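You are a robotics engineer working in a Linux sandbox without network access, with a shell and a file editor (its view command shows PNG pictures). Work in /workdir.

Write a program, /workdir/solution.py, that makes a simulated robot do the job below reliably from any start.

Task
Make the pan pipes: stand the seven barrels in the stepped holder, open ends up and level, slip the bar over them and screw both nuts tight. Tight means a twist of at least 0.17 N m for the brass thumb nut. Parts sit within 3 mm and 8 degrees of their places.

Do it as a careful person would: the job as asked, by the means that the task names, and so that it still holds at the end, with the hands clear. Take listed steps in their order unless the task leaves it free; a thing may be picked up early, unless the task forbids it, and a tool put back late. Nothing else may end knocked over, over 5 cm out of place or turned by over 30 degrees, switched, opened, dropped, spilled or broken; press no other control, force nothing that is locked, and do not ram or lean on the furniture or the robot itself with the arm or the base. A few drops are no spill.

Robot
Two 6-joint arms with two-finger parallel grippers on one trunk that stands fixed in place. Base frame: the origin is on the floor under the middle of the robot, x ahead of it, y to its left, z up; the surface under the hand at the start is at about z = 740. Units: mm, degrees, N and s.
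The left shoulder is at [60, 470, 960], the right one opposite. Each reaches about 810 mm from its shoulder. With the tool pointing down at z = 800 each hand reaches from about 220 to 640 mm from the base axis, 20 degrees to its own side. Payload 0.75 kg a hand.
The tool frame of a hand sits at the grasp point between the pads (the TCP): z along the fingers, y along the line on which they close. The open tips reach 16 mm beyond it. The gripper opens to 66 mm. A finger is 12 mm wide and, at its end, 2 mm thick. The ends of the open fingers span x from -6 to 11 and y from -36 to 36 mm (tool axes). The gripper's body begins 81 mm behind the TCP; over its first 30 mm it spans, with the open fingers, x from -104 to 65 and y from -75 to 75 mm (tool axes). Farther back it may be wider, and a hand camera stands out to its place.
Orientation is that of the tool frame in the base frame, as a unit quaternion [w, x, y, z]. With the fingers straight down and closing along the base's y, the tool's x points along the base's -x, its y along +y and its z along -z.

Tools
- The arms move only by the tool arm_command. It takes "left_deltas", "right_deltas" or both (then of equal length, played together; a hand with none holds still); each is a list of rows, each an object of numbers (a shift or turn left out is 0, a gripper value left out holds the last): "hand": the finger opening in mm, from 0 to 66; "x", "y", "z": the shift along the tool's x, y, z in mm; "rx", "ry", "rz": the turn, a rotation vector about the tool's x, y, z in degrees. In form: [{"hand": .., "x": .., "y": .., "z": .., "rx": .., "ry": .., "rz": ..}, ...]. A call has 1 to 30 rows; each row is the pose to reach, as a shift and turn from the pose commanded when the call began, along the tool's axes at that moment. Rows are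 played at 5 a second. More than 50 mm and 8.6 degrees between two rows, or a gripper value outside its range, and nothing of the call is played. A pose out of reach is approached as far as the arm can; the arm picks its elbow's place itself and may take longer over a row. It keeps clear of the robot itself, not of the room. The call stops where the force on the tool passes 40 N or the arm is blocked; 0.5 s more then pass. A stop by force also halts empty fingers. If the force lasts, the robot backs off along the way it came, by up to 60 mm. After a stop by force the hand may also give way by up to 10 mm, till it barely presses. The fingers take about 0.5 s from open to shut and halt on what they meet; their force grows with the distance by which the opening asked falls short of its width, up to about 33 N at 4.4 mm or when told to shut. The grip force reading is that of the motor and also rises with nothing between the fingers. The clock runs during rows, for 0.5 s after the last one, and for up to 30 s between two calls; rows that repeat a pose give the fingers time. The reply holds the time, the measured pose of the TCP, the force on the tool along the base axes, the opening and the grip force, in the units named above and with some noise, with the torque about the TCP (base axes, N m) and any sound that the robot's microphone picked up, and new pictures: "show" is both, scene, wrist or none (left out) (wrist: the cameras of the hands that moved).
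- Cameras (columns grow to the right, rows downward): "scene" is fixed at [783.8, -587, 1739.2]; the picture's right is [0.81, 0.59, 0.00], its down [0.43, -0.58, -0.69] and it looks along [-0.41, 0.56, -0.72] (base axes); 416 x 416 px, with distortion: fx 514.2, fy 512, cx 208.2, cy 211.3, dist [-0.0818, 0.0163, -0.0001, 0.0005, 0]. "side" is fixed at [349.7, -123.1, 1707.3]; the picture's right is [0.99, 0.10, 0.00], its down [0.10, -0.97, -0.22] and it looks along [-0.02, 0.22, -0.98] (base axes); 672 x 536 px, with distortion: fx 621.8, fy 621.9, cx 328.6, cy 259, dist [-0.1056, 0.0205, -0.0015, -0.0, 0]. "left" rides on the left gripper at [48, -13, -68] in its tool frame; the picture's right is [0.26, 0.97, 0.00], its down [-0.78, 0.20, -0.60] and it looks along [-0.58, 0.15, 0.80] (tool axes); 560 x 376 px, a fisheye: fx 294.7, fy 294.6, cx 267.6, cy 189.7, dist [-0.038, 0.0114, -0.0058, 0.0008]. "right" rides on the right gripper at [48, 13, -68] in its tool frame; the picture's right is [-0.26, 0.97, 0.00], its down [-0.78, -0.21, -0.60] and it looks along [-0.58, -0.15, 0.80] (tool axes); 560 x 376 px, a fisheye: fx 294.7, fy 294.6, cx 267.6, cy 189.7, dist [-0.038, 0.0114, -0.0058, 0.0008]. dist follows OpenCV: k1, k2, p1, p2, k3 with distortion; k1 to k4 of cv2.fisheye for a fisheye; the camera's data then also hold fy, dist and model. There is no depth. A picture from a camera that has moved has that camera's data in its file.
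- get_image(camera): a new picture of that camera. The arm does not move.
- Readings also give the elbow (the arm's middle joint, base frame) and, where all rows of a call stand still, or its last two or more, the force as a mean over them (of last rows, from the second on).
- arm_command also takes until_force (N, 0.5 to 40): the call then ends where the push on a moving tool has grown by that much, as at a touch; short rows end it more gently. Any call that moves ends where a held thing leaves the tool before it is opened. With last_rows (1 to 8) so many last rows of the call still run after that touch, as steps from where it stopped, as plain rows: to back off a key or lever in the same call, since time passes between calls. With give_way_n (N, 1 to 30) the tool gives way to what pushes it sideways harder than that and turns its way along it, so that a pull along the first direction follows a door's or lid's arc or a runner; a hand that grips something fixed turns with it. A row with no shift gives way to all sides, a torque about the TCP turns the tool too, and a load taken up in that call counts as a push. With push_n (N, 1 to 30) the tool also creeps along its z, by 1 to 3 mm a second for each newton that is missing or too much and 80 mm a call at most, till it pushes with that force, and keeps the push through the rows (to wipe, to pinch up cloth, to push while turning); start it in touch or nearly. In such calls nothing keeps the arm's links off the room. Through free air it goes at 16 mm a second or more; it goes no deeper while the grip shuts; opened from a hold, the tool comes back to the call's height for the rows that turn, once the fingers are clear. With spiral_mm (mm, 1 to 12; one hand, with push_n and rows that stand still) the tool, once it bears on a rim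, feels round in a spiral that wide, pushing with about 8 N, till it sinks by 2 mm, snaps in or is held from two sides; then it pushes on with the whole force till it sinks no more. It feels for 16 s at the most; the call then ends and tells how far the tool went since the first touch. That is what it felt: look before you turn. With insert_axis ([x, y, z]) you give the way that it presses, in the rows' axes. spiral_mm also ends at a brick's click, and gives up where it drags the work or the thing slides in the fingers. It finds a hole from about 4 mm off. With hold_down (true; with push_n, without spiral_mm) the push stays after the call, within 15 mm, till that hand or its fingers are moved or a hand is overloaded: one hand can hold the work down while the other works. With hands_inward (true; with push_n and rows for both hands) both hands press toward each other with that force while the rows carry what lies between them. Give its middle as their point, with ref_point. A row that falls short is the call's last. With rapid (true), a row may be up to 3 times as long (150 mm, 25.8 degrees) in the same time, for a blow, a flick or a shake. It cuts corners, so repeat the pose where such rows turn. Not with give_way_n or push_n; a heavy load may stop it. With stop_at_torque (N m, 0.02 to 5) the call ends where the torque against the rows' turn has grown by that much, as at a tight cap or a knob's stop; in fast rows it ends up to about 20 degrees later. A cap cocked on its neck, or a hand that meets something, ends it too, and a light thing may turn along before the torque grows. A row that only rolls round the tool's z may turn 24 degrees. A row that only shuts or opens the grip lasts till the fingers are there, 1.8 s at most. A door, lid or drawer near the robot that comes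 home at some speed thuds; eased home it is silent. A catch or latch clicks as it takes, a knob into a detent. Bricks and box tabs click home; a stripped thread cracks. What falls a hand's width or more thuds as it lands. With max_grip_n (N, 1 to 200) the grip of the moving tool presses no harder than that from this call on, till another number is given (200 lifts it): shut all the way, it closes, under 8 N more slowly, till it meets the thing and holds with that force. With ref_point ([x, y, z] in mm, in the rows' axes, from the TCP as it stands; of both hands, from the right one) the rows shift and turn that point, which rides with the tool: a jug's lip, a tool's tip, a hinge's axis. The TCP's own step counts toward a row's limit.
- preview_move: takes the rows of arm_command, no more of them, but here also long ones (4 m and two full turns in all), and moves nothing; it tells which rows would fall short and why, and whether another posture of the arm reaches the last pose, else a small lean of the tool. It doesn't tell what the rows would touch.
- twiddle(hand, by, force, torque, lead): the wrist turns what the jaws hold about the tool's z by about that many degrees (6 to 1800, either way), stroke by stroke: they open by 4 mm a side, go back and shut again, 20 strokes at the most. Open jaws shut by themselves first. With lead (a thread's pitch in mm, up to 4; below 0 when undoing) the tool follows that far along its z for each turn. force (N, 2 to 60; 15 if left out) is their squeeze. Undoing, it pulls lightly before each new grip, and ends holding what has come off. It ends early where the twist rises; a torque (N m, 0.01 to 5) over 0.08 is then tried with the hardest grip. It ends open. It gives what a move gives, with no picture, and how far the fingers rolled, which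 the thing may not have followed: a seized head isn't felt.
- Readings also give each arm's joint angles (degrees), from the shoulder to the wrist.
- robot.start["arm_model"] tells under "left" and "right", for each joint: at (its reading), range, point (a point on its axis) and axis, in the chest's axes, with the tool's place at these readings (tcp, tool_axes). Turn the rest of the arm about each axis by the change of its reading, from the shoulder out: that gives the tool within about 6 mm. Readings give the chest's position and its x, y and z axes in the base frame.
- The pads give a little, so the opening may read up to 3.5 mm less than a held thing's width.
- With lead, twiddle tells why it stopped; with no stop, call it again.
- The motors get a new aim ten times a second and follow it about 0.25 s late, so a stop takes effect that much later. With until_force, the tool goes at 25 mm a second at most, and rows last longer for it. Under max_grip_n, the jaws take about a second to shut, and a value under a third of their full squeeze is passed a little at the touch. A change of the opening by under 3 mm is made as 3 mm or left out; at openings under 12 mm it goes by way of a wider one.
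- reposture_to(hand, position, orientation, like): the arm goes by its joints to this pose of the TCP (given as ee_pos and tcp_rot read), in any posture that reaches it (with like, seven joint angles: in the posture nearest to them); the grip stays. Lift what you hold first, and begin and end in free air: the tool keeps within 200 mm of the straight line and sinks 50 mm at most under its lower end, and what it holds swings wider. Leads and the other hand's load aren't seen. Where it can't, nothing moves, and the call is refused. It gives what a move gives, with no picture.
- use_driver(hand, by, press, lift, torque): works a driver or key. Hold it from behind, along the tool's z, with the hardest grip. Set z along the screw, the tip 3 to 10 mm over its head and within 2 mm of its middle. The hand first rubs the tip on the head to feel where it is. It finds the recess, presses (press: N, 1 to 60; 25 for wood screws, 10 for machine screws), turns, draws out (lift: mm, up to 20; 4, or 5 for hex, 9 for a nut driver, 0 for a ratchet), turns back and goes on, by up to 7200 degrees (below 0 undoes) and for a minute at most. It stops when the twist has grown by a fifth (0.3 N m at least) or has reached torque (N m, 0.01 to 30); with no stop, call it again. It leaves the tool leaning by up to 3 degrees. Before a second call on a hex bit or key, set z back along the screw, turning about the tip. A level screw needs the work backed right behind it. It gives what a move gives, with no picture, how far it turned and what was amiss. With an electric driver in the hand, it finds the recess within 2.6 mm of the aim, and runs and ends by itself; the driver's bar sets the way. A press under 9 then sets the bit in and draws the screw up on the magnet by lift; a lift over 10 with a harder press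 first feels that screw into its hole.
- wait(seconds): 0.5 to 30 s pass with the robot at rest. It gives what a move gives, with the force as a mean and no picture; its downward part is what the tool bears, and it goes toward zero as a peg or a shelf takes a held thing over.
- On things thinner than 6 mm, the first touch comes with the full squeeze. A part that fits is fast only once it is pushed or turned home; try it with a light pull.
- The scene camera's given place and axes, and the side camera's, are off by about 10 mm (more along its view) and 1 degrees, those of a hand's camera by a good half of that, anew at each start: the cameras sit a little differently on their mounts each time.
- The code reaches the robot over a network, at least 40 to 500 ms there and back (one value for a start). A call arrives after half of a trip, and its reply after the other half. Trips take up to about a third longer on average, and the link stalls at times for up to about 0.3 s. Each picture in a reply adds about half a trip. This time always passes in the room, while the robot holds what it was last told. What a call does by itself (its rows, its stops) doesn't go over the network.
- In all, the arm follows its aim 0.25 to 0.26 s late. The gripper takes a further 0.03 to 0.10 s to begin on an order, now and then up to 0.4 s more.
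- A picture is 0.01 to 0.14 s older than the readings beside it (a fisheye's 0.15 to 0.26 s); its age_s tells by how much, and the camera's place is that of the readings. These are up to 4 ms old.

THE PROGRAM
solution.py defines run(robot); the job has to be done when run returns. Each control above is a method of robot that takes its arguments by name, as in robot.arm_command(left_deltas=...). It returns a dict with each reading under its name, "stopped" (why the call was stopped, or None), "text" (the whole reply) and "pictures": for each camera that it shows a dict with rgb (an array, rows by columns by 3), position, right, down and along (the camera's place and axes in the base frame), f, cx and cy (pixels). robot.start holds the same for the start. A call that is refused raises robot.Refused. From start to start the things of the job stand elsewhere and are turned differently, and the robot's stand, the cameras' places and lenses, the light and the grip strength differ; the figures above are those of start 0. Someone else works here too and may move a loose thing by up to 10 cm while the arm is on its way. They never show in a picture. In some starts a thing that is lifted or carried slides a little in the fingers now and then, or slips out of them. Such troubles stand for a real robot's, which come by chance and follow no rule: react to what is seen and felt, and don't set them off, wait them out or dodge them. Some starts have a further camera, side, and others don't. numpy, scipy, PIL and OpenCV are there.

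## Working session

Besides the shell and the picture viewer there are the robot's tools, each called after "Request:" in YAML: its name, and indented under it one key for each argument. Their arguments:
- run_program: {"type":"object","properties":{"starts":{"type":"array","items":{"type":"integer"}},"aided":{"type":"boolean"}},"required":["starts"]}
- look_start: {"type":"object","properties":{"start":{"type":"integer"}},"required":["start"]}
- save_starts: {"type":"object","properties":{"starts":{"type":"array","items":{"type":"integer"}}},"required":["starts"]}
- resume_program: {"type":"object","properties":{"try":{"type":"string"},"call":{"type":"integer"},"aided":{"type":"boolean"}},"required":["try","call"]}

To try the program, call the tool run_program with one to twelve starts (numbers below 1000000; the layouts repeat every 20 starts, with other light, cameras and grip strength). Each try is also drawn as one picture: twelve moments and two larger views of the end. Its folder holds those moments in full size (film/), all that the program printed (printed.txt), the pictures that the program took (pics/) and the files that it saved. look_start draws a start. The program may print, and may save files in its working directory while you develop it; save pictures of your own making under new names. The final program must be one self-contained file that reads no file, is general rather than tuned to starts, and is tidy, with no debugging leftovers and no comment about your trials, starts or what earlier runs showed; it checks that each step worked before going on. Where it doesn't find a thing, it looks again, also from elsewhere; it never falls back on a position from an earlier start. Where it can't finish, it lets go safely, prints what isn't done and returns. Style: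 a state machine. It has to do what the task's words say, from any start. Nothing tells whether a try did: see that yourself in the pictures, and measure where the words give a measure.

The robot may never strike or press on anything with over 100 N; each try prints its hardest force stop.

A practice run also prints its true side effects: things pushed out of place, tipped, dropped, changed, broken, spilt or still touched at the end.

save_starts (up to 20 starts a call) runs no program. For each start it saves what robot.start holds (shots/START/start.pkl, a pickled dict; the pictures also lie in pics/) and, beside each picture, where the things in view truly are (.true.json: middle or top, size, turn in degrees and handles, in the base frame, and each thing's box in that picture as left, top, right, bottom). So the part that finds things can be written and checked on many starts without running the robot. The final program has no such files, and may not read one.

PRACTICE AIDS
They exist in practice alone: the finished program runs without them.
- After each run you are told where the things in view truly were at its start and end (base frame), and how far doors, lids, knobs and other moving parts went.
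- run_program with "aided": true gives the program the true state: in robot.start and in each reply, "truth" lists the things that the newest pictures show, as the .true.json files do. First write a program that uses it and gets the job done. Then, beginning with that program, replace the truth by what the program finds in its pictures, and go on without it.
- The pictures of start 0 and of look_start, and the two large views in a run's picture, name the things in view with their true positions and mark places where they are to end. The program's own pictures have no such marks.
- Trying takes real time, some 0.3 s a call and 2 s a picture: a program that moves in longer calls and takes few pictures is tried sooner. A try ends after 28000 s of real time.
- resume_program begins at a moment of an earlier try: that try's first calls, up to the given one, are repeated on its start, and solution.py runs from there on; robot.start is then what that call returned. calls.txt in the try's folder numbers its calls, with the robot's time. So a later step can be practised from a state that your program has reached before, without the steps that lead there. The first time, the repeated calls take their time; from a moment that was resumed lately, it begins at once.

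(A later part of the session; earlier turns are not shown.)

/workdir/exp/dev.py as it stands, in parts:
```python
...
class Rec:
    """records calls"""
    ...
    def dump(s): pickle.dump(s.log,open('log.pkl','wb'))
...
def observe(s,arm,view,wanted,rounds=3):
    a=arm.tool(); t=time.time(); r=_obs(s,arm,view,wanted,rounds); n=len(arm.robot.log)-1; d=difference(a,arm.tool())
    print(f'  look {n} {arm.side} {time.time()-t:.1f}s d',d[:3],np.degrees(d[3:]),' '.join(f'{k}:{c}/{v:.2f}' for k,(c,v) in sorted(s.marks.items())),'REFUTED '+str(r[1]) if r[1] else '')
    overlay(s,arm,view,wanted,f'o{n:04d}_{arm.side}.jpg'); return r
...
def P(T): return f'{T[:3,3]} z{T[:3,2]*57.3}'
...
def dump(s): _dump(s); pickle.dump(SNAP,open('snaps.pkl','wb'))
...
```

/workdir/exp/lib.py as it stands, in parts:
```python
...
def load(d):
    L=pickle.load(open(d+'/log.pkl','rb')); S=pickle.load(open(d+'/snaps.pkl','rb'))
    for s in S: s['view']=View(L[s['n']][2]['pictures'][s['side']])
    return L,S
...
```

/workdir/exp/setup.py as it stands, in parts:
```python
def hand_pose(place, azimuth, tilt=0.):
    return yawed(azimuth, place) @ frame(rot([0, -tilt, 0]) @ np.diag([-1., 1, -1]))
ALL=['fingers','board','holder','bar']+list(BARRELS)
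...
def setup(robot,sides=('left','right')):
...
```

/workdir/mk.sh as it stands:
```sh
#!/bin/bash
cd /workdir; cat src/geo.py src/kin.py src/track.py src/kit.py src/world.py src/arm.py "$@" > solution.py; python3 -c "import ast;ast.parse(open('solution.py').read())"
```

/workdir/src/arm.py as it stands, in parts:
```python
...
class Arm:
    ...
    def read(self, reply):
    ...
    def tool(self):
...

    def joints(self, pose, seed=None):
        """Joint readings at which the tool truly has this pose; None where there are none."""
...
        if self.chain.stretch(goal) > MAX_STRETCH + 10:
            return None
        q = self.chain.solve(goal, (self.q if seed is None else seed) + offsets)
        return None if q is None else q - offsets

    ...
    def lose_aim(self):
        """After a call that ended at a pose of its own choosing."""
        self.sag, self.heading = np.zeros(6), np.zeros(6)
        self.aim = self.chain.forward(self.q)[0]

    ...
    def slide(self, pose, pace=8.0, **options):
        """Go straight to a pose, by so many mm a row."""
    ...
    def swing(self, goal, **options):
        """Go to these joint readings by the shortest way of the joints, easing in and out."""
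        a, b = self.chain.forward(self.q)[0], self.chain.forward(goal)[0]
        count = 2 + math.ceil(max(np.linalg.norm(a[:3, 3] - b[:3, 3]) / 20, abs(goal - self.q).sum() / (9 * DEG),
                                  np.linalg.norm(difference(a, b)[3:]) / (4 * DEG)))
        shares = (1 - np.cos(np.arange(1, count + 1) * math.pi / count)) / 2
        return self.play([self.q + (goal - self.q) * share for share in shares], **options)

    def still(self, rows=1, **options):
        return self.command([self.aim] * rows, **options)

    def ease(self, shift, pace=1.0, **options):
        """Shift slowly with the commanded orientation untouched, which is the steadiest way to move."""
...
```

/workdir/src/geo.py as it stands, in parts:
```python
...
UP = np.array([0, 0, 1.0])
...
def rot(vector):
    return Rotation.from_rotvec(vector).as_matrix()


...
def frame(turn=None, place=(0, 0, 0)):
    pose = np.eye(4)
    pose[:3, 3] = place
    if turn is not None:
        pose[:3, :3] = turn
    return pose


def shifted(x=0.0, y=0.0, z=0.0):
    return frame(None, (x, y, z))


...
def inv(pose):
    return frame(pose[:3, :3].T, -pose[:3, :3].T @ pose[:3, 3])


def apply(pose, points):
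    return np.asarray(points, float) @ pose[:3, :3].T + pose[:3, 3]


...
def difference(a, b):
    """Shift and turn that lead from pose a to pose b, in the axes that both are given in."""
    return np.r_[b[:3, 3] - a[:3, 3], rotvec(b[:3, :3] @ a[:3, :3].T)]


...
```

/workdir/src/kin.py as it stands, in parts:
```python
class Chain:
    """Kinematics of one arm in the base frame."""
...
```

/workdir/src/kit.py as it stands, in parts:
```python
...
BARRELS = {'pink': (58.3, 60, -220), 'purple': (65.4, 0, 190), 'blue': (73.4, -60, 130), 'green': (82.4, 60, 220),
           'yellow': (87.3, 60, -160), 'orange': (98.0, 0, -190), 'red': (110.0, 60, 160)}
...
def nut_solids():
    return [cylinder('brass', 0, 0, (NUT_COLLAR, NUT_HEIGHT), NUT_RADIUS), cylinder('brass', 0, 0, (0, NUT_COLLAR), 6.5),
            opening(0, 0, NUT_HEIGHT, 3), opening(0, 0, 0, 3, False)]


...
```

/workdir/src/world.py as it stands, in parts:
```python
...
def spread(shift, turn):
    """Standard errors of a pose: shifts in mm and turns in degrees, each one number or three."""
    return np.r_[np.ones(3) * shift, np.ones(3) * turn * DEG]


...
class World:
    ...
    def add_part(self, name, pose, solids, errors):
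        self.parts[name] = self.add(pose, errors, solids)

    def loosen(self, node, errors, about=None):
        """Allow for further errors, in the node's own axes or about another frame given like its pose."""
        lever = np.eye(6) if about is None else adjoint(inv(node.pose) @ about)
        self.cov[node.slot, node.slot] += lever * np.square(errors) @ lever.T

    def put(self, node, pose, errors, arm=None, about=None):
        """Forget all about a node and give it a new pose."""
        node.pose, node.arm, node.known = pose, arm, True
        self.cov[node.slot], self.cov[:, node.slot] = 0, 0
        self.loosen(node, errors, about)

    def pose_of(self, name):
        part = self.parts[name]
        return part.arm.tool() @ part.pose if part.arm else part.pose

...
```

```bash
cd /workdir && cat src/world.py src/arm.py
```

```text
# ---------------------------------------------------------------- what is known, and how well

def spread(shift, turn):
    """Standard errors of a pose: shifts in mm and turns in degrees, each one number or three."""
    return np.r_[np.ones(3) * shift, np.ones(3) * turn * DEG]


def grid(*axes):
    return np.array(list(itertools.product(*axes)), float)


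class Node:
    """An uncertain pose (in the board's frame, or the tool frame of the arm that carries it) or six joint offsets."""

    def __init__(self, slot, pose, solids=(), arm=None):
        self.slot, self.pose, self.solids, self.arm, self.known = slot, pose, solids, arm, True


class World:
    """One Kalman filter over the board, the parts, the arms' joint offsets and the hand cameras' mounts."""

    def __init__(self):
        self.nodes, self.cov, self.parts = [], np.zeros((0, 0)), {}
        self.site = self.add(np.eye(4), spread(0, 0))
        self.add_part('board', np.eye(4), board_solids(), spread(0, 0))
        self.add_part('holder', shifted(*HOLDER_AT), holder_solids(), spread((1, 1, .1), (.1, .1, .5)))
        self.add_part('bar', shifted(*BAR_AT), bar_solids(), spread((2, 2, .1), (.1, .1, 1)))
        for name, (_, x, y) in BARRELS.items():
            self.add_part(name, shifted(x, y, BOARD_TOP), barrel_solids(name), spread((.5, .5, .1), 1))

    def add(self, pose, errors, solids=(), arm=None):
        node = Node(slice(len(self.cov), len(self.cov) + 6), pose, solids, arm)
        self.nodes.append(node)
        self.cov = np.pad(self.cov, (0, 6))
        self.loosen(node, errors)
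        return node

    def add_part(self, name, pose, solids, errors):
        self.parts[name] = self.add(pose, errors, solids)

    def loosen(self, node, errors, about=None):
        """Allow for further errors, in the node's own axes or about another frame given like its pose."""
        lever = np.eye(6) if about is None else adjoint(inv(node.pose) @ about)
        self.cov[node.slot, node.slot] += lever * np.square(errors) @ lever.T

    def put(self, node, pose, errors, arm=None, about=None):
        """Forget all about a node and give it a new pose."""
        node.pose, node.arm, node.known = pose, arm, True
        self.cov[node.slot], self.cov[:, node.slot] = 0, 0
        self.loosen(node, errors, about)

    def pose_of(self, name):
        part = self.parts[name]
        return part.arm.tool() @ part.pose if part.arm else part.pose

    def save(self):
        return [node.pose for node in self.nodes], self.cov.copy()

    def restore(self, state):
        for node, pose in zip(self.nodes, state[0]):
            node.pose = pose
        self.cov = state[1].copy()

    def scene(self, arm):
        """What this arm's camera has before it: names, poses in the camera with solids, and their Jacobians."""
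        eye = inv(arm.mount.pose)
        pose, jacobian = arm.chain.forward(arm.q + arm.bias.pose)
        hand = eye @ inv(arm.slack.pose)
        site = hand @ inv(pose) @ self.site.pose
        carried, resting = np.zeros((2, 6, len(self.cov)))
        carried[:, arm.mount.slot] = resting[:, arm.mount.slot] = -np.eye(6)
        resting[:, arm.slack.slot], resting[:, self.site.slot] = -adjoint(eye), adjoint(site)
        resting[:, arm.bias.slot] = -adjoint(hand @ frame(pose[:3, :3].T)) @ jacobian
        names, parts, jacobians = ['fingers'], [(eye, finger_solids(arm.width))], [carried]
        for name, part in self.parts.items():
            if part.known and part.arm in (arm, None):
                names.append(name)
                parts.append(((eye if part.arm else site) @ part.pose, part.solids))
                jacobians.append((carried if part.arm else resting).copy())
                jacobians[-1][:, part.slot] = adjoint(parts[-1][0])
        return names, parts, np.array(jacobians)

    def edges(self, arm, view, wanted, pitch=.016):
        names, parts, jacobians = self.scene(arm)
        edges = Edges(view, parts, [i for i, name in enumerate(names) if name in wanted], pitch)
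        return names, edges, jacobians

    def shift(self, step):
        for node in self.nodes:
            node.pose = node.pose + step[node.slot] if node.pose.ndim == 1 else node.pose @ twist(step[node.slot])

    def snap(self, arm, view, wanted, steps):
        """A coarse start for fit: take the best of some steps of the named parts in the camera's frame."""
        names, edges, jacobians = self.edges(arm, view, wanted, .025)
        if len(edges.point) > 10:
            h = jacobians[names.index(wanted[0])]
            gain = self.cov @ h.T @ np.linalg.inv(h @ self.cov @ h.T + np.diag(spread(.2, .05) ** 2))
            self.shift(gain @ edges.best_of(view, steps))

    def fit(self, arm, view, wanted, rounds=3):
        """Draw the named parts' edges onto the picture. Tells for each how many there are and what share matches."""
        moved, size = np.zeros(len(self.cov)), np.eye(len(self.cov))
        for remaining in range(rounds, -1, -1):
            names, edges, jacobians = self.edges(arm, view, wanted)
            if len(edges.point) < 10:
                return {}
            slopes = np.einsum('ni,nij->nj', edges.slopes(view), jacobians[edges.owner])
            doubt = np.sqrt(((slopes @ self.cov) * slopes).sum(1))
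            reach = 3 + np.minimum(2.5 * doubt, 11) * (remaining / rounds) ** 2
            offset, found = edges.search(view, reach)
            step = 0 * moved
            for k in range(7):
                scale = np.maximum(reach * .6 * .7 ** k, reach * .2)
                weight = found / (1 + ((offset - slopes @ step) / scale) ** 2) ** 2 / .8 ** 2
                normal = size + self.cov @ slopes.T @ (slopes * weight[:, None])
                step = np.linalg.solve(normal, self.cov @ (slopes.T @ (weight * offset)) - moved)
            self.shift(step)
            moved += step
        self.cov = np.linalg.solve(normal, self.cov)
        self.cov = (self.cov + self.cov.T) / 2
        good = found & (abs(offset - slopes @ step) < 1)
        return {names[i]: (np.sum(edges.owner == i), good[edges.owner == i].mean()) for i in set(edges.owner)}

    def observe(self, arm, view, wanted, rounds=3):
        """Learn from a hand picture. Returns the parts that it confirms and those that it refutes."""
        self.put(arm.slack, np.eye(4), spread(.5, .1))
        self.loosen(arm.bias, np.full(6, .03 * DEG))
        for name in wanted:
            if name not in ('fingers', 'board'):
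                part = self.parts[name]
                if part.arm:
                    self.loosen(part, spread((.1, .03, .3), (.1, .5, .1)), shifted(3, 0, 10))
                else:
                    self.loosen(part, spread((.2, .2, .05), .05))
        before, refuted = self.save(), set()
        while True:
            marks = self.fit(arm, view, set(wanted) - refuted, rounds)
            poor = {name for name, (count, share) in marks.items() if count >= 12 and share < .5}
            if not poor:
                return {name for name, (count, _) in marks.items() if count >= 12}, refuted
            self.restore(before)
            refuted |= poor


# ---------------------------------------------------------------- one arm

OPEN = 66.0
PLAY = np.array([.28, .8, .48, .12, .17, .38]) * DEG
MAX_STRETCH = 592.0


class Trouble(Exception):
    """A step did not work out."""


class Arm:
    """Moves the true tool frame through poses in the board's frame, making up for joint offsets and friction."""

    def __init__(self, robot, world, side):
        self.robot, self.world, self.side = robot, world, side
        self.chain = Chain(robot.start['arm_model'][side], np.array(robot.start['chest position']))
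        self.read(robot.start)
        self.sag, self.heading = np.zeros(6), np.zeros(6)
        self.aim = self.chain.forward(self.q)[0]
        self.view = View(robot.start['pictures'][side])
        self.bias = world.add(np.zeros(6), np.array([1.5, 1.5, 2, 3, 3, 3]) * DEG)
        self.slack = world.add(np.eye(4), spread(0, 0))
        self.mount = world.add(inv(self.aim) @ self.view.given, spread((5, 5, 10), .5))

    def read(self, reply):
        w, x, y, z = reply[self.side + '_tcp_rot']
        told = frame(Rotation.from_quat([x, y, z, w]).as_matrix(), reply[self.side + '_ee_pos'])
        q = np.radians(reply[self.side + '_joint angles'])[self.chain.used]
        pose, jacobian = self.chain.forward(q)
        weighted = jacobian.T / spread(.1, .04) ** 2
        self.q = q + np.linalg.solve(weighted @ jacobian + np.eye(6) / (.04 * DEG) ** 2, weighted @ difference(pose, told))
        self.width, self.grip = reply[self.side + '_grip_width'], reply[self.side + '_grip_force']
        self.reply = reply

    def tool(self):
        return inv(self.world.site.pose) @ self.chain.forward(self.q + self.bias.pose)[0] @ self.slack.pose

    def joints(self, pose, seed=None):
        """Joint readings at which the tool truly has this pose; None where there are none."""
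        goal, offsets = self.world.site.pose @ pose @ inv(self.slack.pose), self.bias.pose
        if self.chain.stretch(goal) > MAX_STRETCH + 10:
            return None
        q = self.chain.solve(goal, (self.q if seed is None else seed) + offsets)
        return None if q is None else q - offsets

    def send(self, aims, **options):
        return self.command([self.chain.forward(aim)[0] for aim in aims], **options)

    def command(self, poses, hand=None, **options):
        """One call, through these commanded poses."""
        rows, start = [], inv(self.aim)
        for self.aim in poses:
            step = difference(np.eye(4), start @ self.aim)
            rows.append(dict(zip(('x', 'y', 'z', 'rx', 'ry', 'rz'), np.r_[step[:3], step[3:] / DEG].tolist())))
            if hand is not None:
                rows[-1]['hand'] = float(hand)
        reply = self.robot.arm_command(**{self.side + '_deltas': rows}, **options)
        self.read(reply)
        if self.side in reply['pictures']:
            self.view = View(reply['pictures'][self.side])
        return reply

    def lose_aim(self):
        """After a call that ended at a pose of its own choosing."""
        self.sag, self.heading = np.zeros(6), np.zeros(6)
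        self.aim = self.chain.forward(self.q)[0]

    def play(self, path, hold=0, learn=True, **options):
        """Follow joint readings. Each aim leads by the friction that the joint has to overcome. True if not stopped."""
        aims, last = [], self.q
        for q in path:
            self.heading = np.clip(self.heading + (q - last) / (.12 * DEG), -1, 1)
            aims.append(q + self.sag + PLAY * self.heading)
            last = q
        aims += aims[-1:] * hold
        show, start = options.pop('show', None), self.q
        for first in range(0, len(aims), 30):
            if show and first + 30 >= len(aims):
                options['show'] = show
            if self.send(aims[first:first + 30], **options)['stopped']:
                self.lose_aim()
                return False
        if learn:
            lag = aims[-1] - self.q
            sliding = (abs(self.heading) == 1) & (abs(self.q - start) > .3 * DEG)
            self.sag = np.where(sliding, lag - PLAY * self.heading, np.clip(self.sag, lag - PLAY, lag + PLAY))
            self.heading = np.clip((lag - self.sag) / PLAY, -1, 1)
        return True

    def slide(self, pose, pace=8.0, **options):
        """Go straight to a pose, by so many mm a row."""
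        path = [self.q]
        for step in line(self.tool(), pose, pace):
            path.append(self.joints(step, path[-1]))
            if path[-1] is None:
                raise Trouble(f'the {self.side} arm does not reach')
        return self.play(path[1:], **options)

    def swing(self, goal, **options):
        """Go to these joint readings by the shortest way of the joints, easing in and out."""
        a, b = self.chain.forward(self.q)[0], self.chain.forward(goal)[0]
        count = 2 + math.ceil(max(np.linalg.norm(a[:3, 3] - b[:3, 3]) / 20, abs(goal - self.q).sum() / (9 * DEG),
                                  np.linalg.norm(difference(a, b)[3:]) / (4 * DEG)))
        shares = (1 - np.cos(np.arange(1, count + 1) * math.pi / count)) / 2
        return self.play([self.q + (goal - self.q) * share for share in shares], **options)

    def still(self, rows=1, **options):
        return self.command([self.aim] * rows, **options)

    def ease(self, shift, pace=1.0, **options):
        """Shift slowly with the commanded orientation untouched, which is the steadiest way to move."""
        pose, jacobian = self.chain.forward(self.q)
        shift = self.world.site.pose[:3, :3] @ shift
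        heading = np.clip(self.heading[0] + np.linalg.solve(jacobian, np.r_[shift, 0, 0, 0])[0] / (.05 * DEG), -1, 1)
        shift = shift + jacobian[:3, 0] * PLAY[0] * (heading - self.heading[0])
        before, lag = self.q[0], self.chain.solve(self.aim, self.q)[0] - self.q[0]
        poses = line(self.aim, shifted(*shift) @ self.aim, pace)
        reply = self.command(poses + poses[-1:] * options.pop('hold', 0), **options)
        lag = self.chain.solve(self.aim, self.q)[0] - self.q[0]
        self.sag[0] = np.clip(self.sag[0], lag - PLAY[0], lag + PLAY[0])
        self.heading[0] = (lag - self.sag[0]) / PLAY[0]
        return reply
```

```bash
cd /workdir && cat exp/dev.py exp/setup.py exp/t2.py exp/lib.py exp/replay.py up.py
```

```text
import pickle, time
np.set_printoptions(suppress=True,precision=2,linewidth=200)
class Rec:
    """records calls"""
    def __init__(s,robot): s._r=robot; s.start=robot.start; s.Refused=robot.Refused; s.log=[('start',{},robot.start)]
    def __getattr__(s,name):
        if name.startswith('_'): raise AttributeError(name)
        f=getattr(s._r,name)
        def g(**k):
            o=f(**k); s.log.append((name,k,o))
            if 'reach' in o.get('text','') : print('   !reach', len(s.log)-1,[l for l in o['text'].split('\n') if 'reach' in l])
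            if o.get('stopped'): print('   !stopped', len(s.log)-1, o['stopped'])
            return o
        return g
    def dump(s): pickle.dump(s.log,open('log.pkl','wb'))
def overlay(world,arm,view,wanted,name,s=2):
    names,E,_=world.edges(arm,view,wanted)
    im=cv2.resize(np.clip((view.rgb[...,::-1]/255)**.8*270,0,255).astype(np.uint8),None,fx=s,fy=s,interpolation=cv2.INTER_CUBIC)
    if len(E.point):
        off,ok=E.search(view,np.full(len(E.point),4.))
        for p,n,o,k in zip(E.pixel,E.normal,off,ok):
            a=tuple(((p+.5)*s-.5).round().astype(int))
            cv2.circle(im,a,1,(0,255,0) if k and abs(o)<.8 else (0,0,255),-1)
    cv2.imwrite(name,im)
_fit=World.fit
def fit(s,arm,view,wanted,rounds=3):
    m=_fit(s,arm,view,wanted,rounds); s.marks=m; return m
World.fit=fit
_obs=World.observe
def observe(s,arm,view,wanted,rounds=3):
    a=arm.tool(); t=time.time(); r=_obs(s,arm,view,wanted,rounds); n=len(arm.robot.log)-1; d=difference(a,arm.tool())
    print(f'  look {n} {arm.side} {time.time()-t:.1f}s d',d[:3],np.degrees(d[3:]),' '.join(f'{k}:{c}/{v:.2f}' for k,(c,v) in sorted(s.marks.items())),'REFUTED '+str(r[1]) if r[1] else '')
    overlay(s,arm,view,wanted,f'o{n:04d}_{arm.side}.jpg'); return r
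World.observe=observe
def P(T): return f'{T[:3,3]} z{T[:3,2]*57.3}'
Arm.__getstate__=lambda s:{k:v for k,v in vars(s).items() if k not in('robot','view','reply')}
_obs2=World.observe
SNAP=[]
def observe2(s,arm,view,wanted,rounds=3):
    b=pickle.dumps((s,arm)); r=_obs2(s,arm,view,wanted,rounds)
    SNAP.append(dict(n=len(arm.robot.log)-1,side=arm.side,wanted=list(wanted),before=b,after=pickle.dumps((s,arm)))); return r
World.observe=observe2
_dump=Rec.dump
def dump(s): _dump(s); pickle.dump(SNAP,open('snaps.pkl','wb'))
Rec.dump=dump
import sys
def _register():
    for c in [v for v in globals().values() if isinstance(v,type) and v.__module__==__name__]:
        c.__module__='__main__'; setattr(sys.modules['__main__'],c.__name__,c)
_register()
Node.__getstate__=lambda s:{k:v for k,v in vars(s).items() if k!='solids'}
def hand_pose(place, azimuth, tilt=0.):
    return yawed(azimuth, place) @ frame(rot([0, -tilt, 0]) @ np.diag([-1., 1, -1]))
ALL=['fingers','board','holder','bar']+list(BARRELS)
def acquire(w,arm):
    a=np.arange(-12,12.1,1.5)
    w.snap(arm,arm.view,['fingers'],grid(a,a,np.arange(-21,22,3),[0],[0],[0])); print(w.observe(arm,arm.view,['fingers'],4))
def find(w,arm):
    best=None; before=w.save(); g=np.arange(-8,8.1,1)*DEG
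    w.snap(arm,arm.view,['board','holder','bar'],grid([0],[0],[0],g,g,g[::2])); return w.observe(arm,arm.view,ALL,6)
def setup(robot,sides=('left','right')):
    w=World(); arms={s:Arm(robot,w,s) for s in ('left','right')}
    G=board_guesses(View(robot.start['pictures']['scene'])); G.sort(key=lambda T:-T[0,0]); w.put(w.site,G[0],spread((30,30,8),(.2,.2,3)))
    for s,a in arms.items(): acquire(w,a)
    for s,a in arms.items():
        sg=1 if s=='left' else -1
        a.swing(a.joints(hand_pose([-100,sg*330,300],-sg*.3)))
    for s in sides:
        a=arms[s]; sg=1 if s=='left' else -1
        a.swing(a.joints(hand_pose([-60,sg*120,260],-sg*.4)),hold=2,show='wrist',hand=30); find(w,a)
        a.swing(a.joints(hand_pose([-60,sg*150,190],-sg*1.2,.3)),hold=2,show='wrist',hand=10); w.observe(a,a.view,ALL,4)
        a.swing(a.joints(hand_pose([0,sg*150,190],sg*.2,0)),hold=2,show='wrist',hand=30); w.observe(a,a.view,ALL,4)
        print(s,'off',np.degrees(a.bias.pose),'mount',a.mount.pose[:3,3],'site',P(w.site.pose))
        if s!=sides[-1]: a.swing(a.joints(hand_pose([-100,sg*330,300],-sg*.3)))
    return w,arms
def run(robot):
    robot=Rec(robot)
    try:
        w,arms=setup(robot,('left',)); a=arms['left']; name='green'; depth=18; hole='orange'
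        L=BARRELS[name][0]; part=w.parts[name]
        def G(up): return hand_pose(part.pose[:3,3]+[0,0,L+up],-.3)@shifted(-3,0,depth-15.4)
        a.swing(a.joints(G(200-L)),hand=30); a.slide(G(depth+12),15,hold=2,show='wrist'); w.observe(a,a.view,ALL)
        a.slide(G(depth+3),3)
        for z in (9,0): a.ease(G(z)[:3,3]-a.tool()[:3,3],2); print('  err',difference(G(z),a.tool())[:3])
        a.still(4,hand=0); T=inv(a.tool())@part.pose; T[1,3]=0
        w.put(part,T,spread((.4,.15,.4),(.3,2,1)),a,shifted(3,0,10)); print('  in hand',P(part.pose))
        a.slide(shifted(z=25)@a.tool(),4); a.slide(shifted(z=150-w.pose_of(name)[2,3])@a.tool(),15,hold=2,show='wrist'); w.observe(a,a.view,ALL); print('  in hand',P(part.pose))
        def M(): return apply(w.pose_of('holder'),hole_mouth(hole))
        def at(up,off=(0,0)):
            b=w.pose_of(name); fix=rot(np.cross(b[:3,2],UP))
            return frame(fix@b[:3,:3],M()+[*off,up])@inv(part.pose)
        def tip(): return w.pose_of(name)[:3,3]-M()
        a.swing(a.joints(at(150-hole_mouth(hole)[2]))); a.slide(at(30),10)
        for off in [(0,0),(1,0),(-1,0),(0,1),(0,-1),(1.8,0),(-1.8,0),(0,1.8),(0,-1.8),(2.5,0),(0,2.5)]:
            print('OFF',off)
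            a.slide(at(22,off),3); a.slide(at(12,off),2,hold=1,show='wrist'); w.observe(a,a.view,ALL); print('  in hand',P(part.pose),'holder',P(w.pose_of('holder')),'tip',tip())
            for z in (7,2): a.ease(np.array([*off,z])-tip()); print('   ',z,tip())
            if max(off)==2.5:
                r=a.still(2,push_n=8,spiral_mm=4); a.lose_aim(); print('   spiral',tip(),r['text'].split('chest position')[0][-400:],r['text'].split('chest axes')[1][60:])
            else:
              for dz in (3,3,5): a.ease(np.array([0,0,-dz])); print('    d',dz,tip(),a.reply['left_force'])
            a.slide(at(22,off),3,learn=False)
    finally: robot.dump()
import sys,pickle,os
for f in ('geo','kin','track','kit','world','arm'): exec(open(f'/workdir/src/{f}.py').read())
np.set_printoptions(suppress=True,precision=2,linewidth=200)
import __main__
def load(d):
    L=pickle.load(open(d+'/log.pkl','rb')); S=pickle.load(open(d+'/snaps.pkl','rb'))
    for s in S: s['view']=View(L[s['n']][2]['pictures'][s['side']])
    return L,S
def P(T): return f'{T[:3,3]} z{T[:3,2]*57.3}'
exec(open('/workdir/exp/dev.py').read().split('def overlay')[1].split('_fit=')[0].join(['def overlay','']))
def fresh(b):
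    w,a=pickle.loads(b)
    for n,p in w.parts.items():
        p.solids=barrel_solids(n) if n in BARRELS else nut_solids() if 'nut' in n else globals()[n+'_solids']()
    return w,a
_fit=World.fit
def fit(s,*a,**k):
    s.marks=_fit(s,*a,**k); return s.marks
World.fit=fit
def marks(w): return ' '.join(f'{k}:{c}/{v:.2f}' for k,(c,v) in sorted(w.marks.items()))
import sys,pickle,os
d=os.path.abspath(sys.argv[1]); L=pickle.load(open(d+'/log.pkl','rb'))
exec(open(sys.argv[2] if len(sys.argv)>2 else '/workdir/solution.py').read())
os.chdir('/workdir/tmp')
class Fake:
    Refused=type('Refused',(Exception,),{}); start=L[0][2]; i=0
    def __getattr__(s,name):
        def f(**k):
            s.i+=1; assert L[s.i][0]==name; return L[s.i][2]
        return f
run(Fake())
import sys, cv2, numpy as np
# usage: up.py out scale file[:x0,y0,x1,y1] ...
out=sys.argv[1]; s=float(sys.argv[2]); ims=[]
cols=None
for a in sys.argv[3:]:
    if a.startswith('c='): cols=int(a[2:]); continue
    f,*b=a.split(':'); im=cv2.imread(f)
    if b:
        x0,y0,x1,y1=map(int,b[0].split(',')); im=im[y0:y1,x0:x1]
    ims.append(cv2.resize(im,None,fx=s,fy=s,interpolation=cv2.INTER_CUBIC if s>=1 else cv2.INTER_AREA))
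cols=cols or len(ims)
h=max(i.shape[0] for i in ims); w=max(i.shape[1] for i in ims)
if cols>=len(ims):
    o=np.hstack([np.pad(i,((0,h-i.shape[0]),(0,2),(0,0))) for i in ims])
else:
    rows=(len(ims)+cols-1)//cols
    o=np.zeros((rows*(h+2),cols*(w+2),3),np.uint8)
    for k,i in enumerate(ims):
        r,c=divmod(k,cols); o[r*(h+2):r*(h+2)+i.shape[0],c*(w+2):c*(w+2)+i.shape[1]]=i
cv2.imwrite(out,o)
```

```bash
cd /workdir && python3 up.py v/a.png 1.6 start0/pics/000_scene.png start0/pics/000_side.png && ls shots/0 shots/0/pics runs/012_start5 && cat shots/0/pics/*side*.true.json | head -80
```

```text
runs/012_start5:
calls.txt
film
film.png
log.pkl
o0000_left.jpg
o0000_right.jpg
o0003_left.jpg
o0004_left.jpg
o0005_left.jpg
o0007_left.jpg
o0013_left.jpg
o0017_left.jpg
o0025_left.jpg
o0033_left.jpg
o0041_left.jpg
o0049_left.jpg
o0057_left.jpg
o0065_left.jpg
o0073_left.jpg
o0081_left.jpg
o0089_left.jpg
o0095_left.jpg
pics
printed.txt
snaps.pkl
solution.py

shots/0:
pics
start.pkl

shots/0/pics:
000_left.json
000_left.png
000_left.true.json
000_right.json
000_right.png
000_right.true.json
000_scene.json
000_scene.png
000_scene.true.json
000_side.json
000_side.png
000_side.true.json
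{"time_s": 0.0, "things": [{"name": "red felt pen barrel", "centre": [458.0, 255.0, 806.0], "size": [12.0, 12.0, 110.0], "yaw": -90.0, "tilt": 0, "foot_top_z": [751.0, 861.0], "box": [423, 140, 440, 171]}, {"name": "orange felt pen barrel", "centre": [398.0, -95.0, 800.0], "size": [12.0, 12.0, 98.0], "yaw": -90.0, "tilt": 0, "foot_top_z": [751.0, 849.0], "box": [363, 378, 376, 388]}, {"name": "yellow felt pen barrel", "centre": [458.0, -65.0, 794.0], "size": [12.0, 12.0, 87.0], "yaw": -90.0, "tilt": 0, "foot_top_z": [751.0, 838.0], "box": [405, 361, 420, 372]}, {"name": "green felt pen barrel", "centre": [458.0, 315.0, 792.0], "size": [12.0, 12.0, 82.0], "yaw": -90.0, "tilt": 0, "foot_top_z": [751.0, 833.0], "box": [425, 112, 439, 137]}, {"name": "blue felt pen barrel", "centre": [338.0, 225.0, 788.0], "size": [12.0, 12.0, 73.0], "yaw": -90.0, "tilt": 0, "foot_top_z": [751.0, 824.0], "box": [346, 160, 356, 180]}, {"name": "purple felt pen barrel", "centre": [398.0, 285.0, 784.0], "size": [12.0, 12.0, 65.0], "yaw": -90.0, "tilt": 0, "foot_top_z": [751.0, 816.0], "box": [387, 130, 398, 150]}, {"name": "pink felt pen barrel", "centre": [458.0, -125.0, 780.0], "size": [12.0, 12.0, 58.0], "yaw": -90.0, "tilt": 0, "foot_top_z": [751.0, 809.0], "box": [402, 404, 414, 413]}, {"name": "slotted brown bar", "centre": [348.0, 75.0, 763.0], "size": [200.0, 28.0, 8.0], "yaw": -90.0, "tilt": 0, "foot_top_z": [759.0, 767.0], "box": [339, 206, 362, 272]}, {"name": "brass thumb nut", "centre": [492.0, 296.0, 758.0], "size": [24.0, 24.0, 14.0], "yaw": 108.0, "tilt": 0, "foot_top_z": [751.0, 765.0], "box": [440, 140, 457, 156]}, {"name": "brass thumb nut", "centre": [305.0, -178.0, 753.0], "size": [24.0, 24.0, 14.0], "yaw": 2.0, "tilt": 90, "foot_top_z": [738.0, 767.0], "box": [291, 427, 308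, 438]}, {"name": "stepped pipe holder", "centre": [443.0, 95.0, 806.0], "size": [200.0, 26.0, 111.0], "yaw": -90.0, "tilt": 0, "foot_top_z": [751.0, 862.0], "box": [396, 185, 429, 317]}, {"name": "pan pipes kit board", "centre": [398.0, 95.0, 758.0], "size": [520.0, 220.0, 36.0], "yaw": -90.0, "tilt": 0, "foot_top_z": [740.0, 776.0], "box": [289, 105, 459, 439]}]}
```

View /workdir/v/a.png

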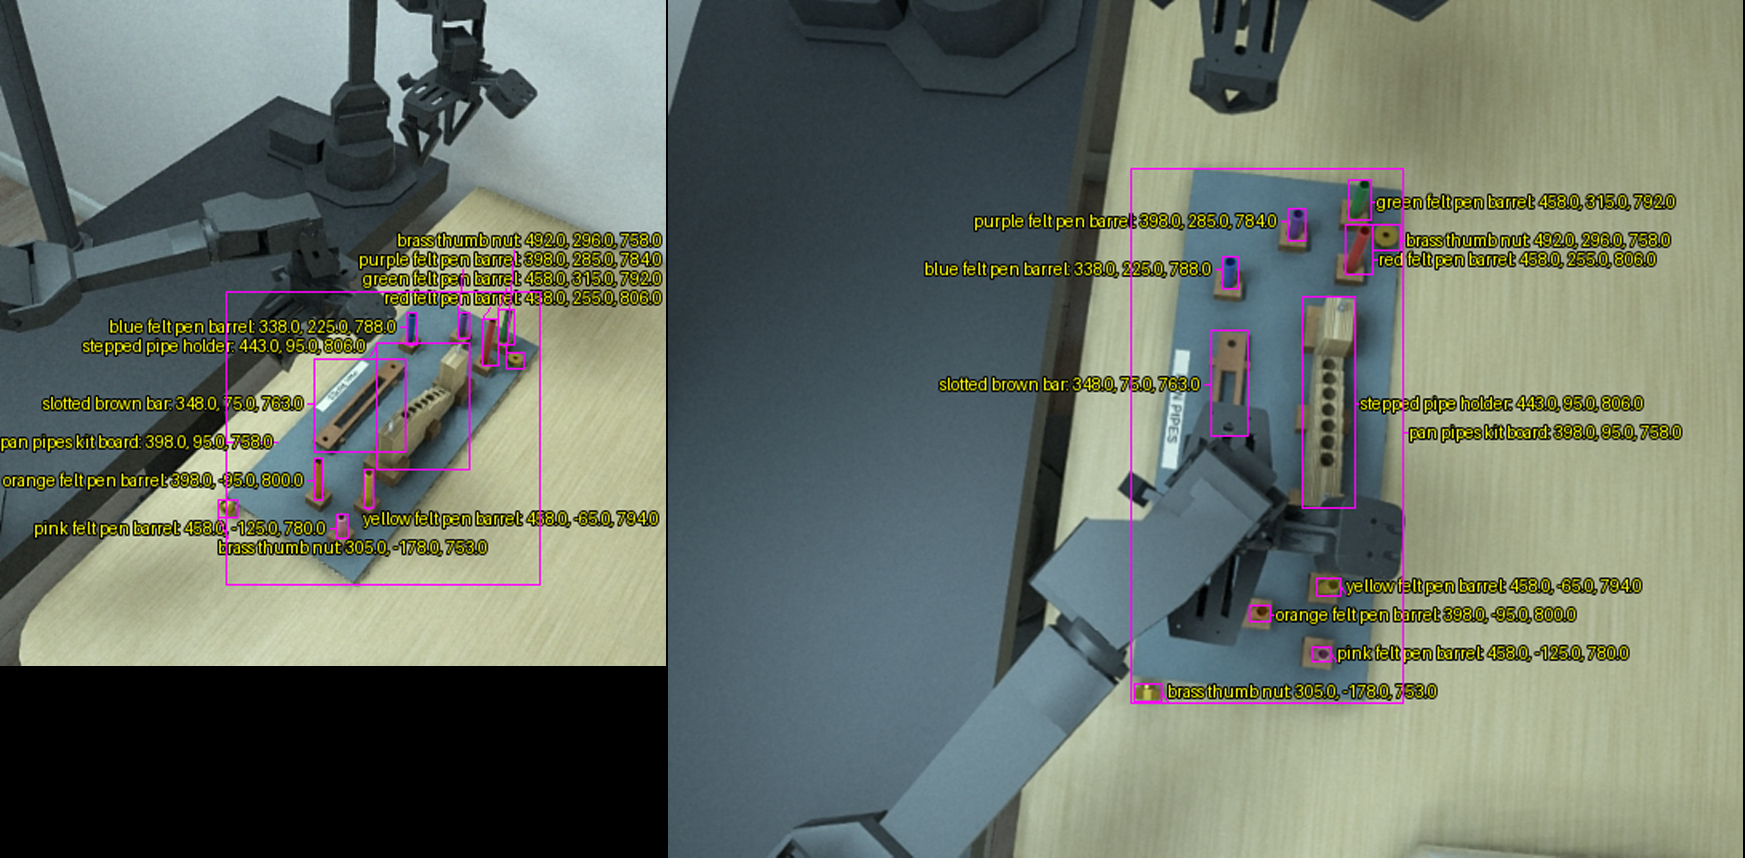

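```bash
cd /workdir && cat > tmp/n.py <<'E'
import json,glob,pickle,numpy as np
exec(open('exp/lib.py').read())
for s in range(20):
    th={}
    for f in glob.glob(f'shots/{s}/pics/*.true.json'):
        for t in json.load(open(f))['things']:
            th[(t['name'],tuple(t['centre']))]=t
    b=[t for t in th.values() if 'board' in t['name']][0]['centre']
    st=pickle.load(open(f'shots/{s}/start.pkl','rb'))
    sh={k:Chain(st['arm_model'][k],np.array(st['chest position'])).shoulder for k in('left','right')}
    o=f'{s:2d} board {b[0]:.0f},{b[1]:.0f} side={int("side" in st["pictures"])} '
    for t in sorted([t for t in th.values() if 'nut' in t['name']],key=lambda t:-t['centre'][1]):
        c=np.array(t['centre']); o+=f"| nut {c[0]-b[0]:5.0f},{c[1]-b[1]:5.0f},{c[2]-740:3.0f} tilt {t['tilt']:3.0f} L{np.hypot(*(c-sh['left'])[:2]):.0f} R{np.hypot(*(c-sh['right'])[:2]):.0f} "
    for y in (88,-88):
        c=np.array([b[0]+45,b[1]+y,0]); o+=f"| stud L{np.hypot(*(c-sh['left'])[:2]):.0f} R{np.hypot(*(c-sh['right'])[:2]):.0f}"
    print(o, set(t['name'] for t in th.values())-{n+' felt pen barrel' for n in BARRELS}-{'slotted brown bar','brass thumb nut','stepped pipe holder','pan pipes kit board'})
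print(sh, st['arm_model']['left'])
E
python3 tmp/n.py
```

```text
 0 board 398,95 side=1 | nut    94,  201, 18 tilt   0 L466 R880 | nut   -93, -273, 13 tilt  90 L693 R381 | stud L479 R757| stud L601 R612 set()
 1 board 398,45 side=1 | nut    99,  189, 18 tilt   0 L497 R829 | nut   -56, -259, 18 tilt   0 L740 R381 | stud L510 R714| stud L640 R574 set()
 2 board 448,45 side=1 | nut   -39,  188, 18 tilt   0 L422 R785 | nut    54, -320,  7 tilt   0 L866 R483 | stud L549 R742| stud L671 R608 set()
 3 board 348,45 side=1 | nut   -48,  191, 18 tilt   0 L335 R746 | nut   -63, -294,  7 tilt   0 L753 R316 | stud L474 R689| stud L611 R542 set()
 4 board 398,145 side=1 | nut   -70,  200, 18 tilt   0 L296 R858 | nut   -20, -297,  7 tilt   0 L699 R450 | stud L450 R800| stud L563 R651 set()
 5 board 348,45 side=1 | nut   -57,  200, 18 tilt   0 L323 R751 | nut   -40, -248, 18 tilt   0 L717 R364 | stud L474 R689| stud L612 R541 set()
 6 board 398,45 side=1 | nut   -90,  196, 18 tilt   0 L338 R753 | nut    94, -259, 18 tilt   0 L809 R502 | stud L510 R714| stud L640 R574 set()
 7 board 348,45 side=1 | nut   -70,  200, 18 tilt   0 L313 R748 | nut   100, -256, 18 tilt   0 L784 R466 | stud L474 R689| stud L611 R542 set()
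 8 board 398,145 side=1 | nut   -76,  180, 18 tilt   0 L299 R837 | nut   -35, -229, 18 tilt   0 L632 R490 | stud L450 R800| stud L563 R651 set()
 9 board 398,95 side=1 | nut  -108,  153, 18 tilt   0 L320 R754 | nut   -77, -249, 18 tilt   0 L676 R410 | stud L479 R757| stud L601 R612 set()
10 board 348,95 side=1 | nut   -78,  193, 18 tilt   0 L278 R786 | nut   149, -218,  7 tilt   0 L737 R558 | stud L440 R733| stud L571 R582 set()
11 board 398,95 side=1 | nut  -101,  156, 18 tilt   0 L323 R759 | nut    55, -270, 11 tilt  47 L755 R491 | stud L479 R757| stud L601 R612 set()
12 board 448,45 side=1 | nut   -70,  200, 18 tilt   0 L390 R782 | nut   -90, -240, 18 tilt   0 L729 R405 | stud L549 R742| stud L671 R608 set()
13 board 398,45 side=1 | nut   101,  142, 18 tilt   0 L522 R790 | nut    26, -255, 18 tilt   0 L771 R447 | stud L510 R714| stud L640 R574 set()
14 board 398,45 side=1 | nut   -70,  200, 18 tilt   0 L350 R763 | nut   -35, -256, 18 tilt   0 L746 R399 | stud L510 R714| stud L640 R574 set()
15 board 448,45 side=1 | nut   -99,  142, 18 tilt   0 L404 R718 | nut   -13, -228, 18 tilt   0 L753 R472 | stud L548 R742| stud L671 R608 set()
16 board 348,95 side=1 | nut   -62,  187, 18 tilt   0 L294 R785 | nut   -71, -283,  7 tilt   0 L693 R356 | stud L440 R733| stud L570 R582 set()
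17 board 348,45 side=1 | nut   146,  143,  7 tilt 180 L517 R788 | nut    24, -230, 18 tilt   0 L725 R422 | stud L474 R689| stud L611 R541 set()
18 board 348,95 side=1 | nut   -70,  200, 18 tilt   0 L280 R795 | nut    38, -317,  7 tilt   0 L765 R410 | stud L440 R733| stud L570 R582 set()
19 board 398,145 side=1 | nut   -70,  200, 18 tilt   0 L296 R858 | nut    39, -282,  7 tilt   0 L715 R503 | stud L451 R801| stud L563 R652 set()
{'left': array([ 59.7, 470. , 959.8]), 'right': array([  59.7, -470. ,  959.8])} {'at': [37.24, -5.92, 0.0, 86.92, 0.07, 100.17, 37.12], 'range': [[-175.0, 175.0], [-104.0, 70.0], [0.0, 0.0], [2.0, 178.0], [-175.0, 175.0], [-105.0, 126.0], [-175.0, 175.0]], 'point': [[60.0, 470.0, -48.0], [60.0, 470.0, 0.0], [60.0, 470.0, 0.0], [82.5, 452.9, 304.5], [239.8, 333.3, 335.8], [318.4, 273.6, 351.5], [316.6, 274.7, 246.7]], 'axis': [[0.0, 0.0, -1.0], [0.6052, 0.7961, 0.0], [0.0, 0.0, 0.0], [0.6052, 0.7961, 0.0], [-0.7863, 0.5978, -0.1564], [0.6053, 0.796, -0.0011], [0.0169, -0.0114, 0.9998]], 'slides': [False, False, False, False, False, False, False], 'tcp': [315.1, 275.8, 151.8], 'tool_axes': [[-0.9999, 0.0015, 0.0161], [0.0017, 0.9999, 0.0114], [-0.0161, 0.0114, -0.9998]]}
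```

```bash
cd /workdir && cat > exp/t3.py <<'E'
def say(r):
    t=r['text']; print('   >>',r['stopped'],'|',t.split('time_s')[0][:600].replace('\n',' '),'|',t.split('chest axes')[1][60:500].replace('\n',' '), 'keys',[k for k in r if not k.startswith(('left','right','chest'))])
def truth(r,name,b):
    return [(np.array(t['centre'])-b,t['tilt'],t['yaw']) for t in r.get('truth',[]) if name in t['name']]
def run(robot):
    robot=Rec(robot)
    try:
        import os; print(os.getcwd(), os.path.exists('/workdir/mk.sh'))
        tr=robot.start['truth']; print(type(tr), str(tr)[:300])
        b=np.array([t for t in tr if 'board' in t['name']][0]['centre'],float); b[2]=740
        w,arms=setup(robot,('left',)); a=arms['left']; part=w.parts['bar']
        def G(up): return part.pose@hand_pose([0,0,15.4-2+up],-math.pi/2)@shifted(-3,0,0)
        a.swing(a.joints(G(130)),hand=44); a.slide(G(35),15,hold=2,show='wrist'); w.observe(a,a.view,ALL)
        a.slide(G(18),3)
        for z in (9,0): a.ease(G(z)[:3,3]-a.tool()[:3,3],2); print('  err',difference(G(z),a.tool()))
        a.still(4,hand=0); print('width',a.width,a.grip); T=inv(a.tool())@part.pose; print('  in hand',P(T),T[:3,1]*57.3)
        w.put(part,T,spread(1,1.),a)
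        a.slide(shifted(z=25)@a.tool(),4,hold=2,show='wrist'); w.observe(a,a.view,ALL,4); print('  in hand',P(part.pose),part.pose[:3,1]*57.3)
        a.slide(shifted(z=150-w.pose_of('bar')[2,3])@a.tool(),15,hold=2,show='wrist'); w.observe(a,a.view,ALL); print('  in hand',P(part.pose),part.pose[:3,1]*57.3)
        def at(up): return w.pose_of('holder')@shifted(z=122+up)@inv(part.pose)
        def tip():
            T=inv(w.pose_of('holder'))@w.pose_of('bar'); return apply(T,[[0,88,0],[0,-88,0]])-[[0,88,122],[0,-88,122]]
        a.swing(a.joints(at(35))); a.slide(at(22),3,hold=1,show='wrist'); w.observe(a,a.view,ALL); print('  in hand',P(part.pose),part.pose[:3,1]*57.3,tip().ravel())
        a.slide(at(12),2,hold=1,show='wrist'); w.observe(a,a.view,ALL); print('  in hand',P(part.pose),part.pose[:3,1]*57.3,tip().ravel())
        for z in (7,2): a.ease(np.array([0,0,z])-tip().mean(0)); print('   ',z,tip().ravel())
        for dz in (3,3,5,5,5):
            a.ease(np.array([0,0,-dz]),hold=1,show='wrist'); w.loosen(part,spread(.3,(1,.1,.1))); w.observe(a,a.view,ALL,4); print('    d',dz,tip().ravel(),a.reply['left_force'],truth(a.reply,'bar',b))
        a.still(3,hand=44); w.put(part,w.pose_of('holder')@shifted(z=102),spread(1,1)); a.slide(shifted(z=60)@a.tool(),5,hold=1,show='wrist'); print(w.observe(a,a.view,ALL,4),P(part.pose),truth(a.reply,'bar',b))
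        c=[n for n in truth(robot.start,'nut',b) if n[0][1]>0][0][0]; print('nut',c)
        w.add_part('nut',shifted(c[0],c[1],c[2]-7),nut_solids(),spread((1,1,.2),(.5,.5,0))); nut=w.parts['nut']; AL=ALL+['nut']
        az=-.4
        def G(up): return hand_pose(nut.pose[:3,3]+[0,0,15.4+3+up],az)
        a.swing(a.joints(G(170)),hand=40); a.slide(G(80),15,hold=2,show='wrist'); w.observe(a,a.view,AL); a.slide(G(30),8,hold=2,show='wrist'); w.observe(a,a.view,AL); print(P(nut.pose))
        a.slide(G(18),3)
        for z in (9,0): a.ease(G(z)[:3,3]-a.tool()[:3,3],2); print('  err',difference(G(z),a.tool()))
        a.still(4,hand=0); print('width',a.width,a.grip); T=inv(a.tool())@nut.pose; T[1,3]=0; print('  in hand',P(T))
        w.put(nut,T,spread((1,.2,.5),(.5,2,0)),a,shifted(0,0,7))
        a.slide(shifted(z=25)@a.tool(),4,hold=2,show='wrist'); w.observe(a,a.view,AL,4); print('  in hand',P(nut.pose))
        a.slide(shifted(z=160-w.pose_of('nut')[2,3])@a.tool(),15)
        def M(): return apply(w.pose_of('holder'),[0,88,122])
        def at(up):
            n=w.pose_of('nut'); return frame(rot(np.cross(n[:3,2],UP))@n[:3,:3],M()+[0,0,up])@inv(nut.pose)
        def tip(): return w.pose_of('nut')[:3,3]-M()
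        a.swing(a.joints(at(38))); a.slide(at(25),3,hold=1,show='wrist'); w.observe(a,a.view,AL); a.slide(at(12),2,hold=1,show='wrist'); w.observe(a,a.view,AL); print('  in hand',P(nut.pose),tip())
        for z in (7,2): a.ease(np.array([0,0,z])-tip()); print('   ',z,tip())
        for dz in (2,2,2,2): a.ease(np.array([0,0,-dz])); print('    d',dz,tip(),a.reply['left_force'])
        a.still(1,show='wrist'); w.observe(a,a.view,AL); print('  in hand',P(nut.pose),tip(),truth(a.reply,'nut',b))
        for k in range(5):
            r=robot.twiddle(hand='left',by=720,lead=1.0,torque=.3); say(r); a.read(r); a.lose_aim(); print('  tool',P(a.tool()),a.width,r['time_s'],r['left_moment'],r['left_force'],r['left_joint angles'])
            r=robot.get_image(camera='left'); print(truth(r,'nut',b))
    finally: robot.dump()
E
./mk.sh exp/dev.py exp/setup.py exp/t3.py
```

```text
(no output)
```

Request:
run_program:
  starts: [5]
  aided: true

```text
start 5: the program ran to its end; ended at 407 s after 54 calls; force stops 0; side effects: pipe nut0 is still touched; picture: runs/013_start5/film.png
truly, at the start (base frame, mm): red felt pen barrel middle [408.0, 205.0, 806.0], turned -90.0 degrees; orange felt pen barrel middle [348.0, -145.0, 800.0], turned -90.0 degrees; yellow felt pen barrel middle [408.0, -115.0, 794.0], turned -90.0 degrees; green felt pen barrel middle [408.0, 265.0, 792.0], turned -90.0 degrees; blue felt pen barrel middle [288.0, 175.0, 788.0], turned -90.0 degrees; purple felt pen barrel middle [348.0, 235.0, 784.0], turned -90.0 degrees; pink felt pen barrel middle [408.0, -175.0, 780.0], turned -90.0 degrees; slotted brown bar middle [298.0, 25.0, 763.0], turned -90.0 degrees; brass thumb nut middle [291.0, 245.0, 758.0], turned -12.0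 degrees; brass thumb nut middle [308.0, -203.0, 758.0], turned 36.0 degrees; stepped pipe holder middle [393.0, 45.0, 806.0], turned -90.0 degrees; pan pipes kit board middle [348.0, 45.0, 758.0], turned -90.0 degrees
truly, at the end (base frame, mm): red felt pen barrel middle [408.0, 205.0, 806.0], turned -90.0 degrees; orange felt pen barrel middle [348.0, -145.0, 800.0], turned -90.0 degrees; yellow felt pen barrel middle [408.0, -115.0, 794.0], turned -90.0 degrees; green felt pen barrel middle [408.0, 265.0, 792.0], turned -90.0 degrees; blue felt pen barrel middle [288.0, 175.0, 788.0], turned -90.0 degrees; purple felt pen barrel middle [348.0, 235.0, 784.0], turned -90.0 degrees; pink felt pen barrel middle [408.0, -175.0, 780.0], turned -90.0 degrees; slotted brown bar middle [396.0, 45.0, 846.0], turned -90.0 degrees; brass thumb nut middle [397.0, 133.0, 860.0], turned 126.0 degrees; brass thumb nut middle [308.0, -203.0, 758.0], turned 36.0 degrees; stepped pipe holder middle [395.0, 45.0, 807.0], turned -90.0 degrees; pan pipes kit board middle [348.0, 45.0, 758.0], turned -90.0 degrees
0.81 2.35]
    d 2 [ 0.02  0.77 -0.65] [-0.2, -0.2, 1.8]
    d 2 [-0.1   1.17 -1.67] [1.2, -0.8, 0.4]
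    d 2 [-0.03  0.83 -4.42] [-1.0, 0.2, 3.2]
    d 2 [ 0.16  0.67 -5.59] [1.6, -0.9, 6.0]
  look 44 left 0.1s d [-0.44 -0.28  0.12] [-0.   -0.03 -0.07] bar:28/0.93 board:221/0.94 fingers:98/0.85 green:46/0.89 holder:77/0.96 nut:132/0.55 purple:12/0.50 red:84/0.94 
  in hand [-0.6   0.06 17.48] z[  3.1   -0.41 -57.21] [-0.31  0.23 -5.28] [(array([ 45.,  88., 123.]), 0, -13.0), (array([ -40., -248.,   18.]), 0, 36.0)]
   >> None |  | s rolled: 549.0 strokes: 9 keys ['stopped', 'text', 'time_s', 'fingers rolled', 'strokes', 'truth', 'pictures']
  tool [ 43.97  88.35 130.  ] z[ -3.44   1.63 -57.17] 37.7 172.8 [0.12, 0.03, 0.08] [4.3, -3.5, -1.4] [43.6, 32.3, 0.0, 79.5, 2.8, 74.2, -148.8]
[(array([ 45.,  88., 121.]), 0, 167.0), (array([ -40., -248.,   18.]), 0, 36.0)]
   >> None |  | s rolled: 361.0 strokes: 4 keys ['stopped', 'text', 'time_s', 'fingers rolled', 'strokes', 'truth', 'pictures']
  tool [ 45.88  88.53 127.44] z[ -2.91   3.   -57.15] 66.0 238.7 [0.05, 0.08, 0.06] [-1.9, 1.6, 0.0] [43.9, 33.1, 0.0, 78.6, 1.5, 74.8, -175.2]
[(array([ 45.,  88., 120.]), 0, 171.0), (array([ -40., -248.,   18.]), 0, 36.0)]
   >> None |  | s rolled: 98.0 strokes: 5 keys ['stopped', 'text', 'time_s', 'fingers rolled', 'strokes', 'truth', 'pictures']
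  tool [ 45.22  88.58 129.27] z[ -3.21   3.63 -57.09] 65.6 308.0 [-0.04, -0.09, 0.03] [-2.6, 2.5, 0.5] [44.1, 33.3, 0.0, 77.9, 1.3, 76.0, -166.8]
[(array([ 45.,  88., 120.]), 0, 35.0), (array([ -40., -248.,   18.]), 0, 36.0)]
   !stopped 51 the grip shut on nothing
   >> the grip shut on nothing |  | , 1.0]] fingers rolled: 340.0 strokes: 4 stopped: the grip shut on nothing keys ['stopped', 'text', 'time_s', 'fingers rolled', 'strokes', 'truth', 'pictures']
  tool [ 33.48 100.42 126.35] z[ -6.17   8.19 -56.38] 12.6 393.5 [-0.07, -0.01, -0.01] [-2.6, 2.1, 1.1] [44.5, 34.0, 0.0, 77.7, 0.1, 80.8, -175.5]
[(array([ 49.,  87., 120.]), 2, 111.0), (array([ -40., -248.,   18.]), 0, 36.0)]
   !stopped 53 the grip shut on nothing
   >> the grip shut on nothing |  |  fingers rolled: 0.0 strokes: 0 stopped: the grip shut on nothing keys ['stopped', 'text', 'time_s', 'fingers rolled', 'strokes', 'truth', 'pictures']
  tool [ 32.02 101.41 126.73] z[ -6.32   8.71 -56.28] 8.3 406.5 [-0.03, -0.06, 0.01] [0.6, -1.5, 5.1] [44.7, 34.0, 0.0, 77.7, -0.1, 81.3, -175.1]
[(array([ 49.,  88., 120.]), 2, 126.0), (array([ -40., -248.,   18.]), 0, 36.0)]
```

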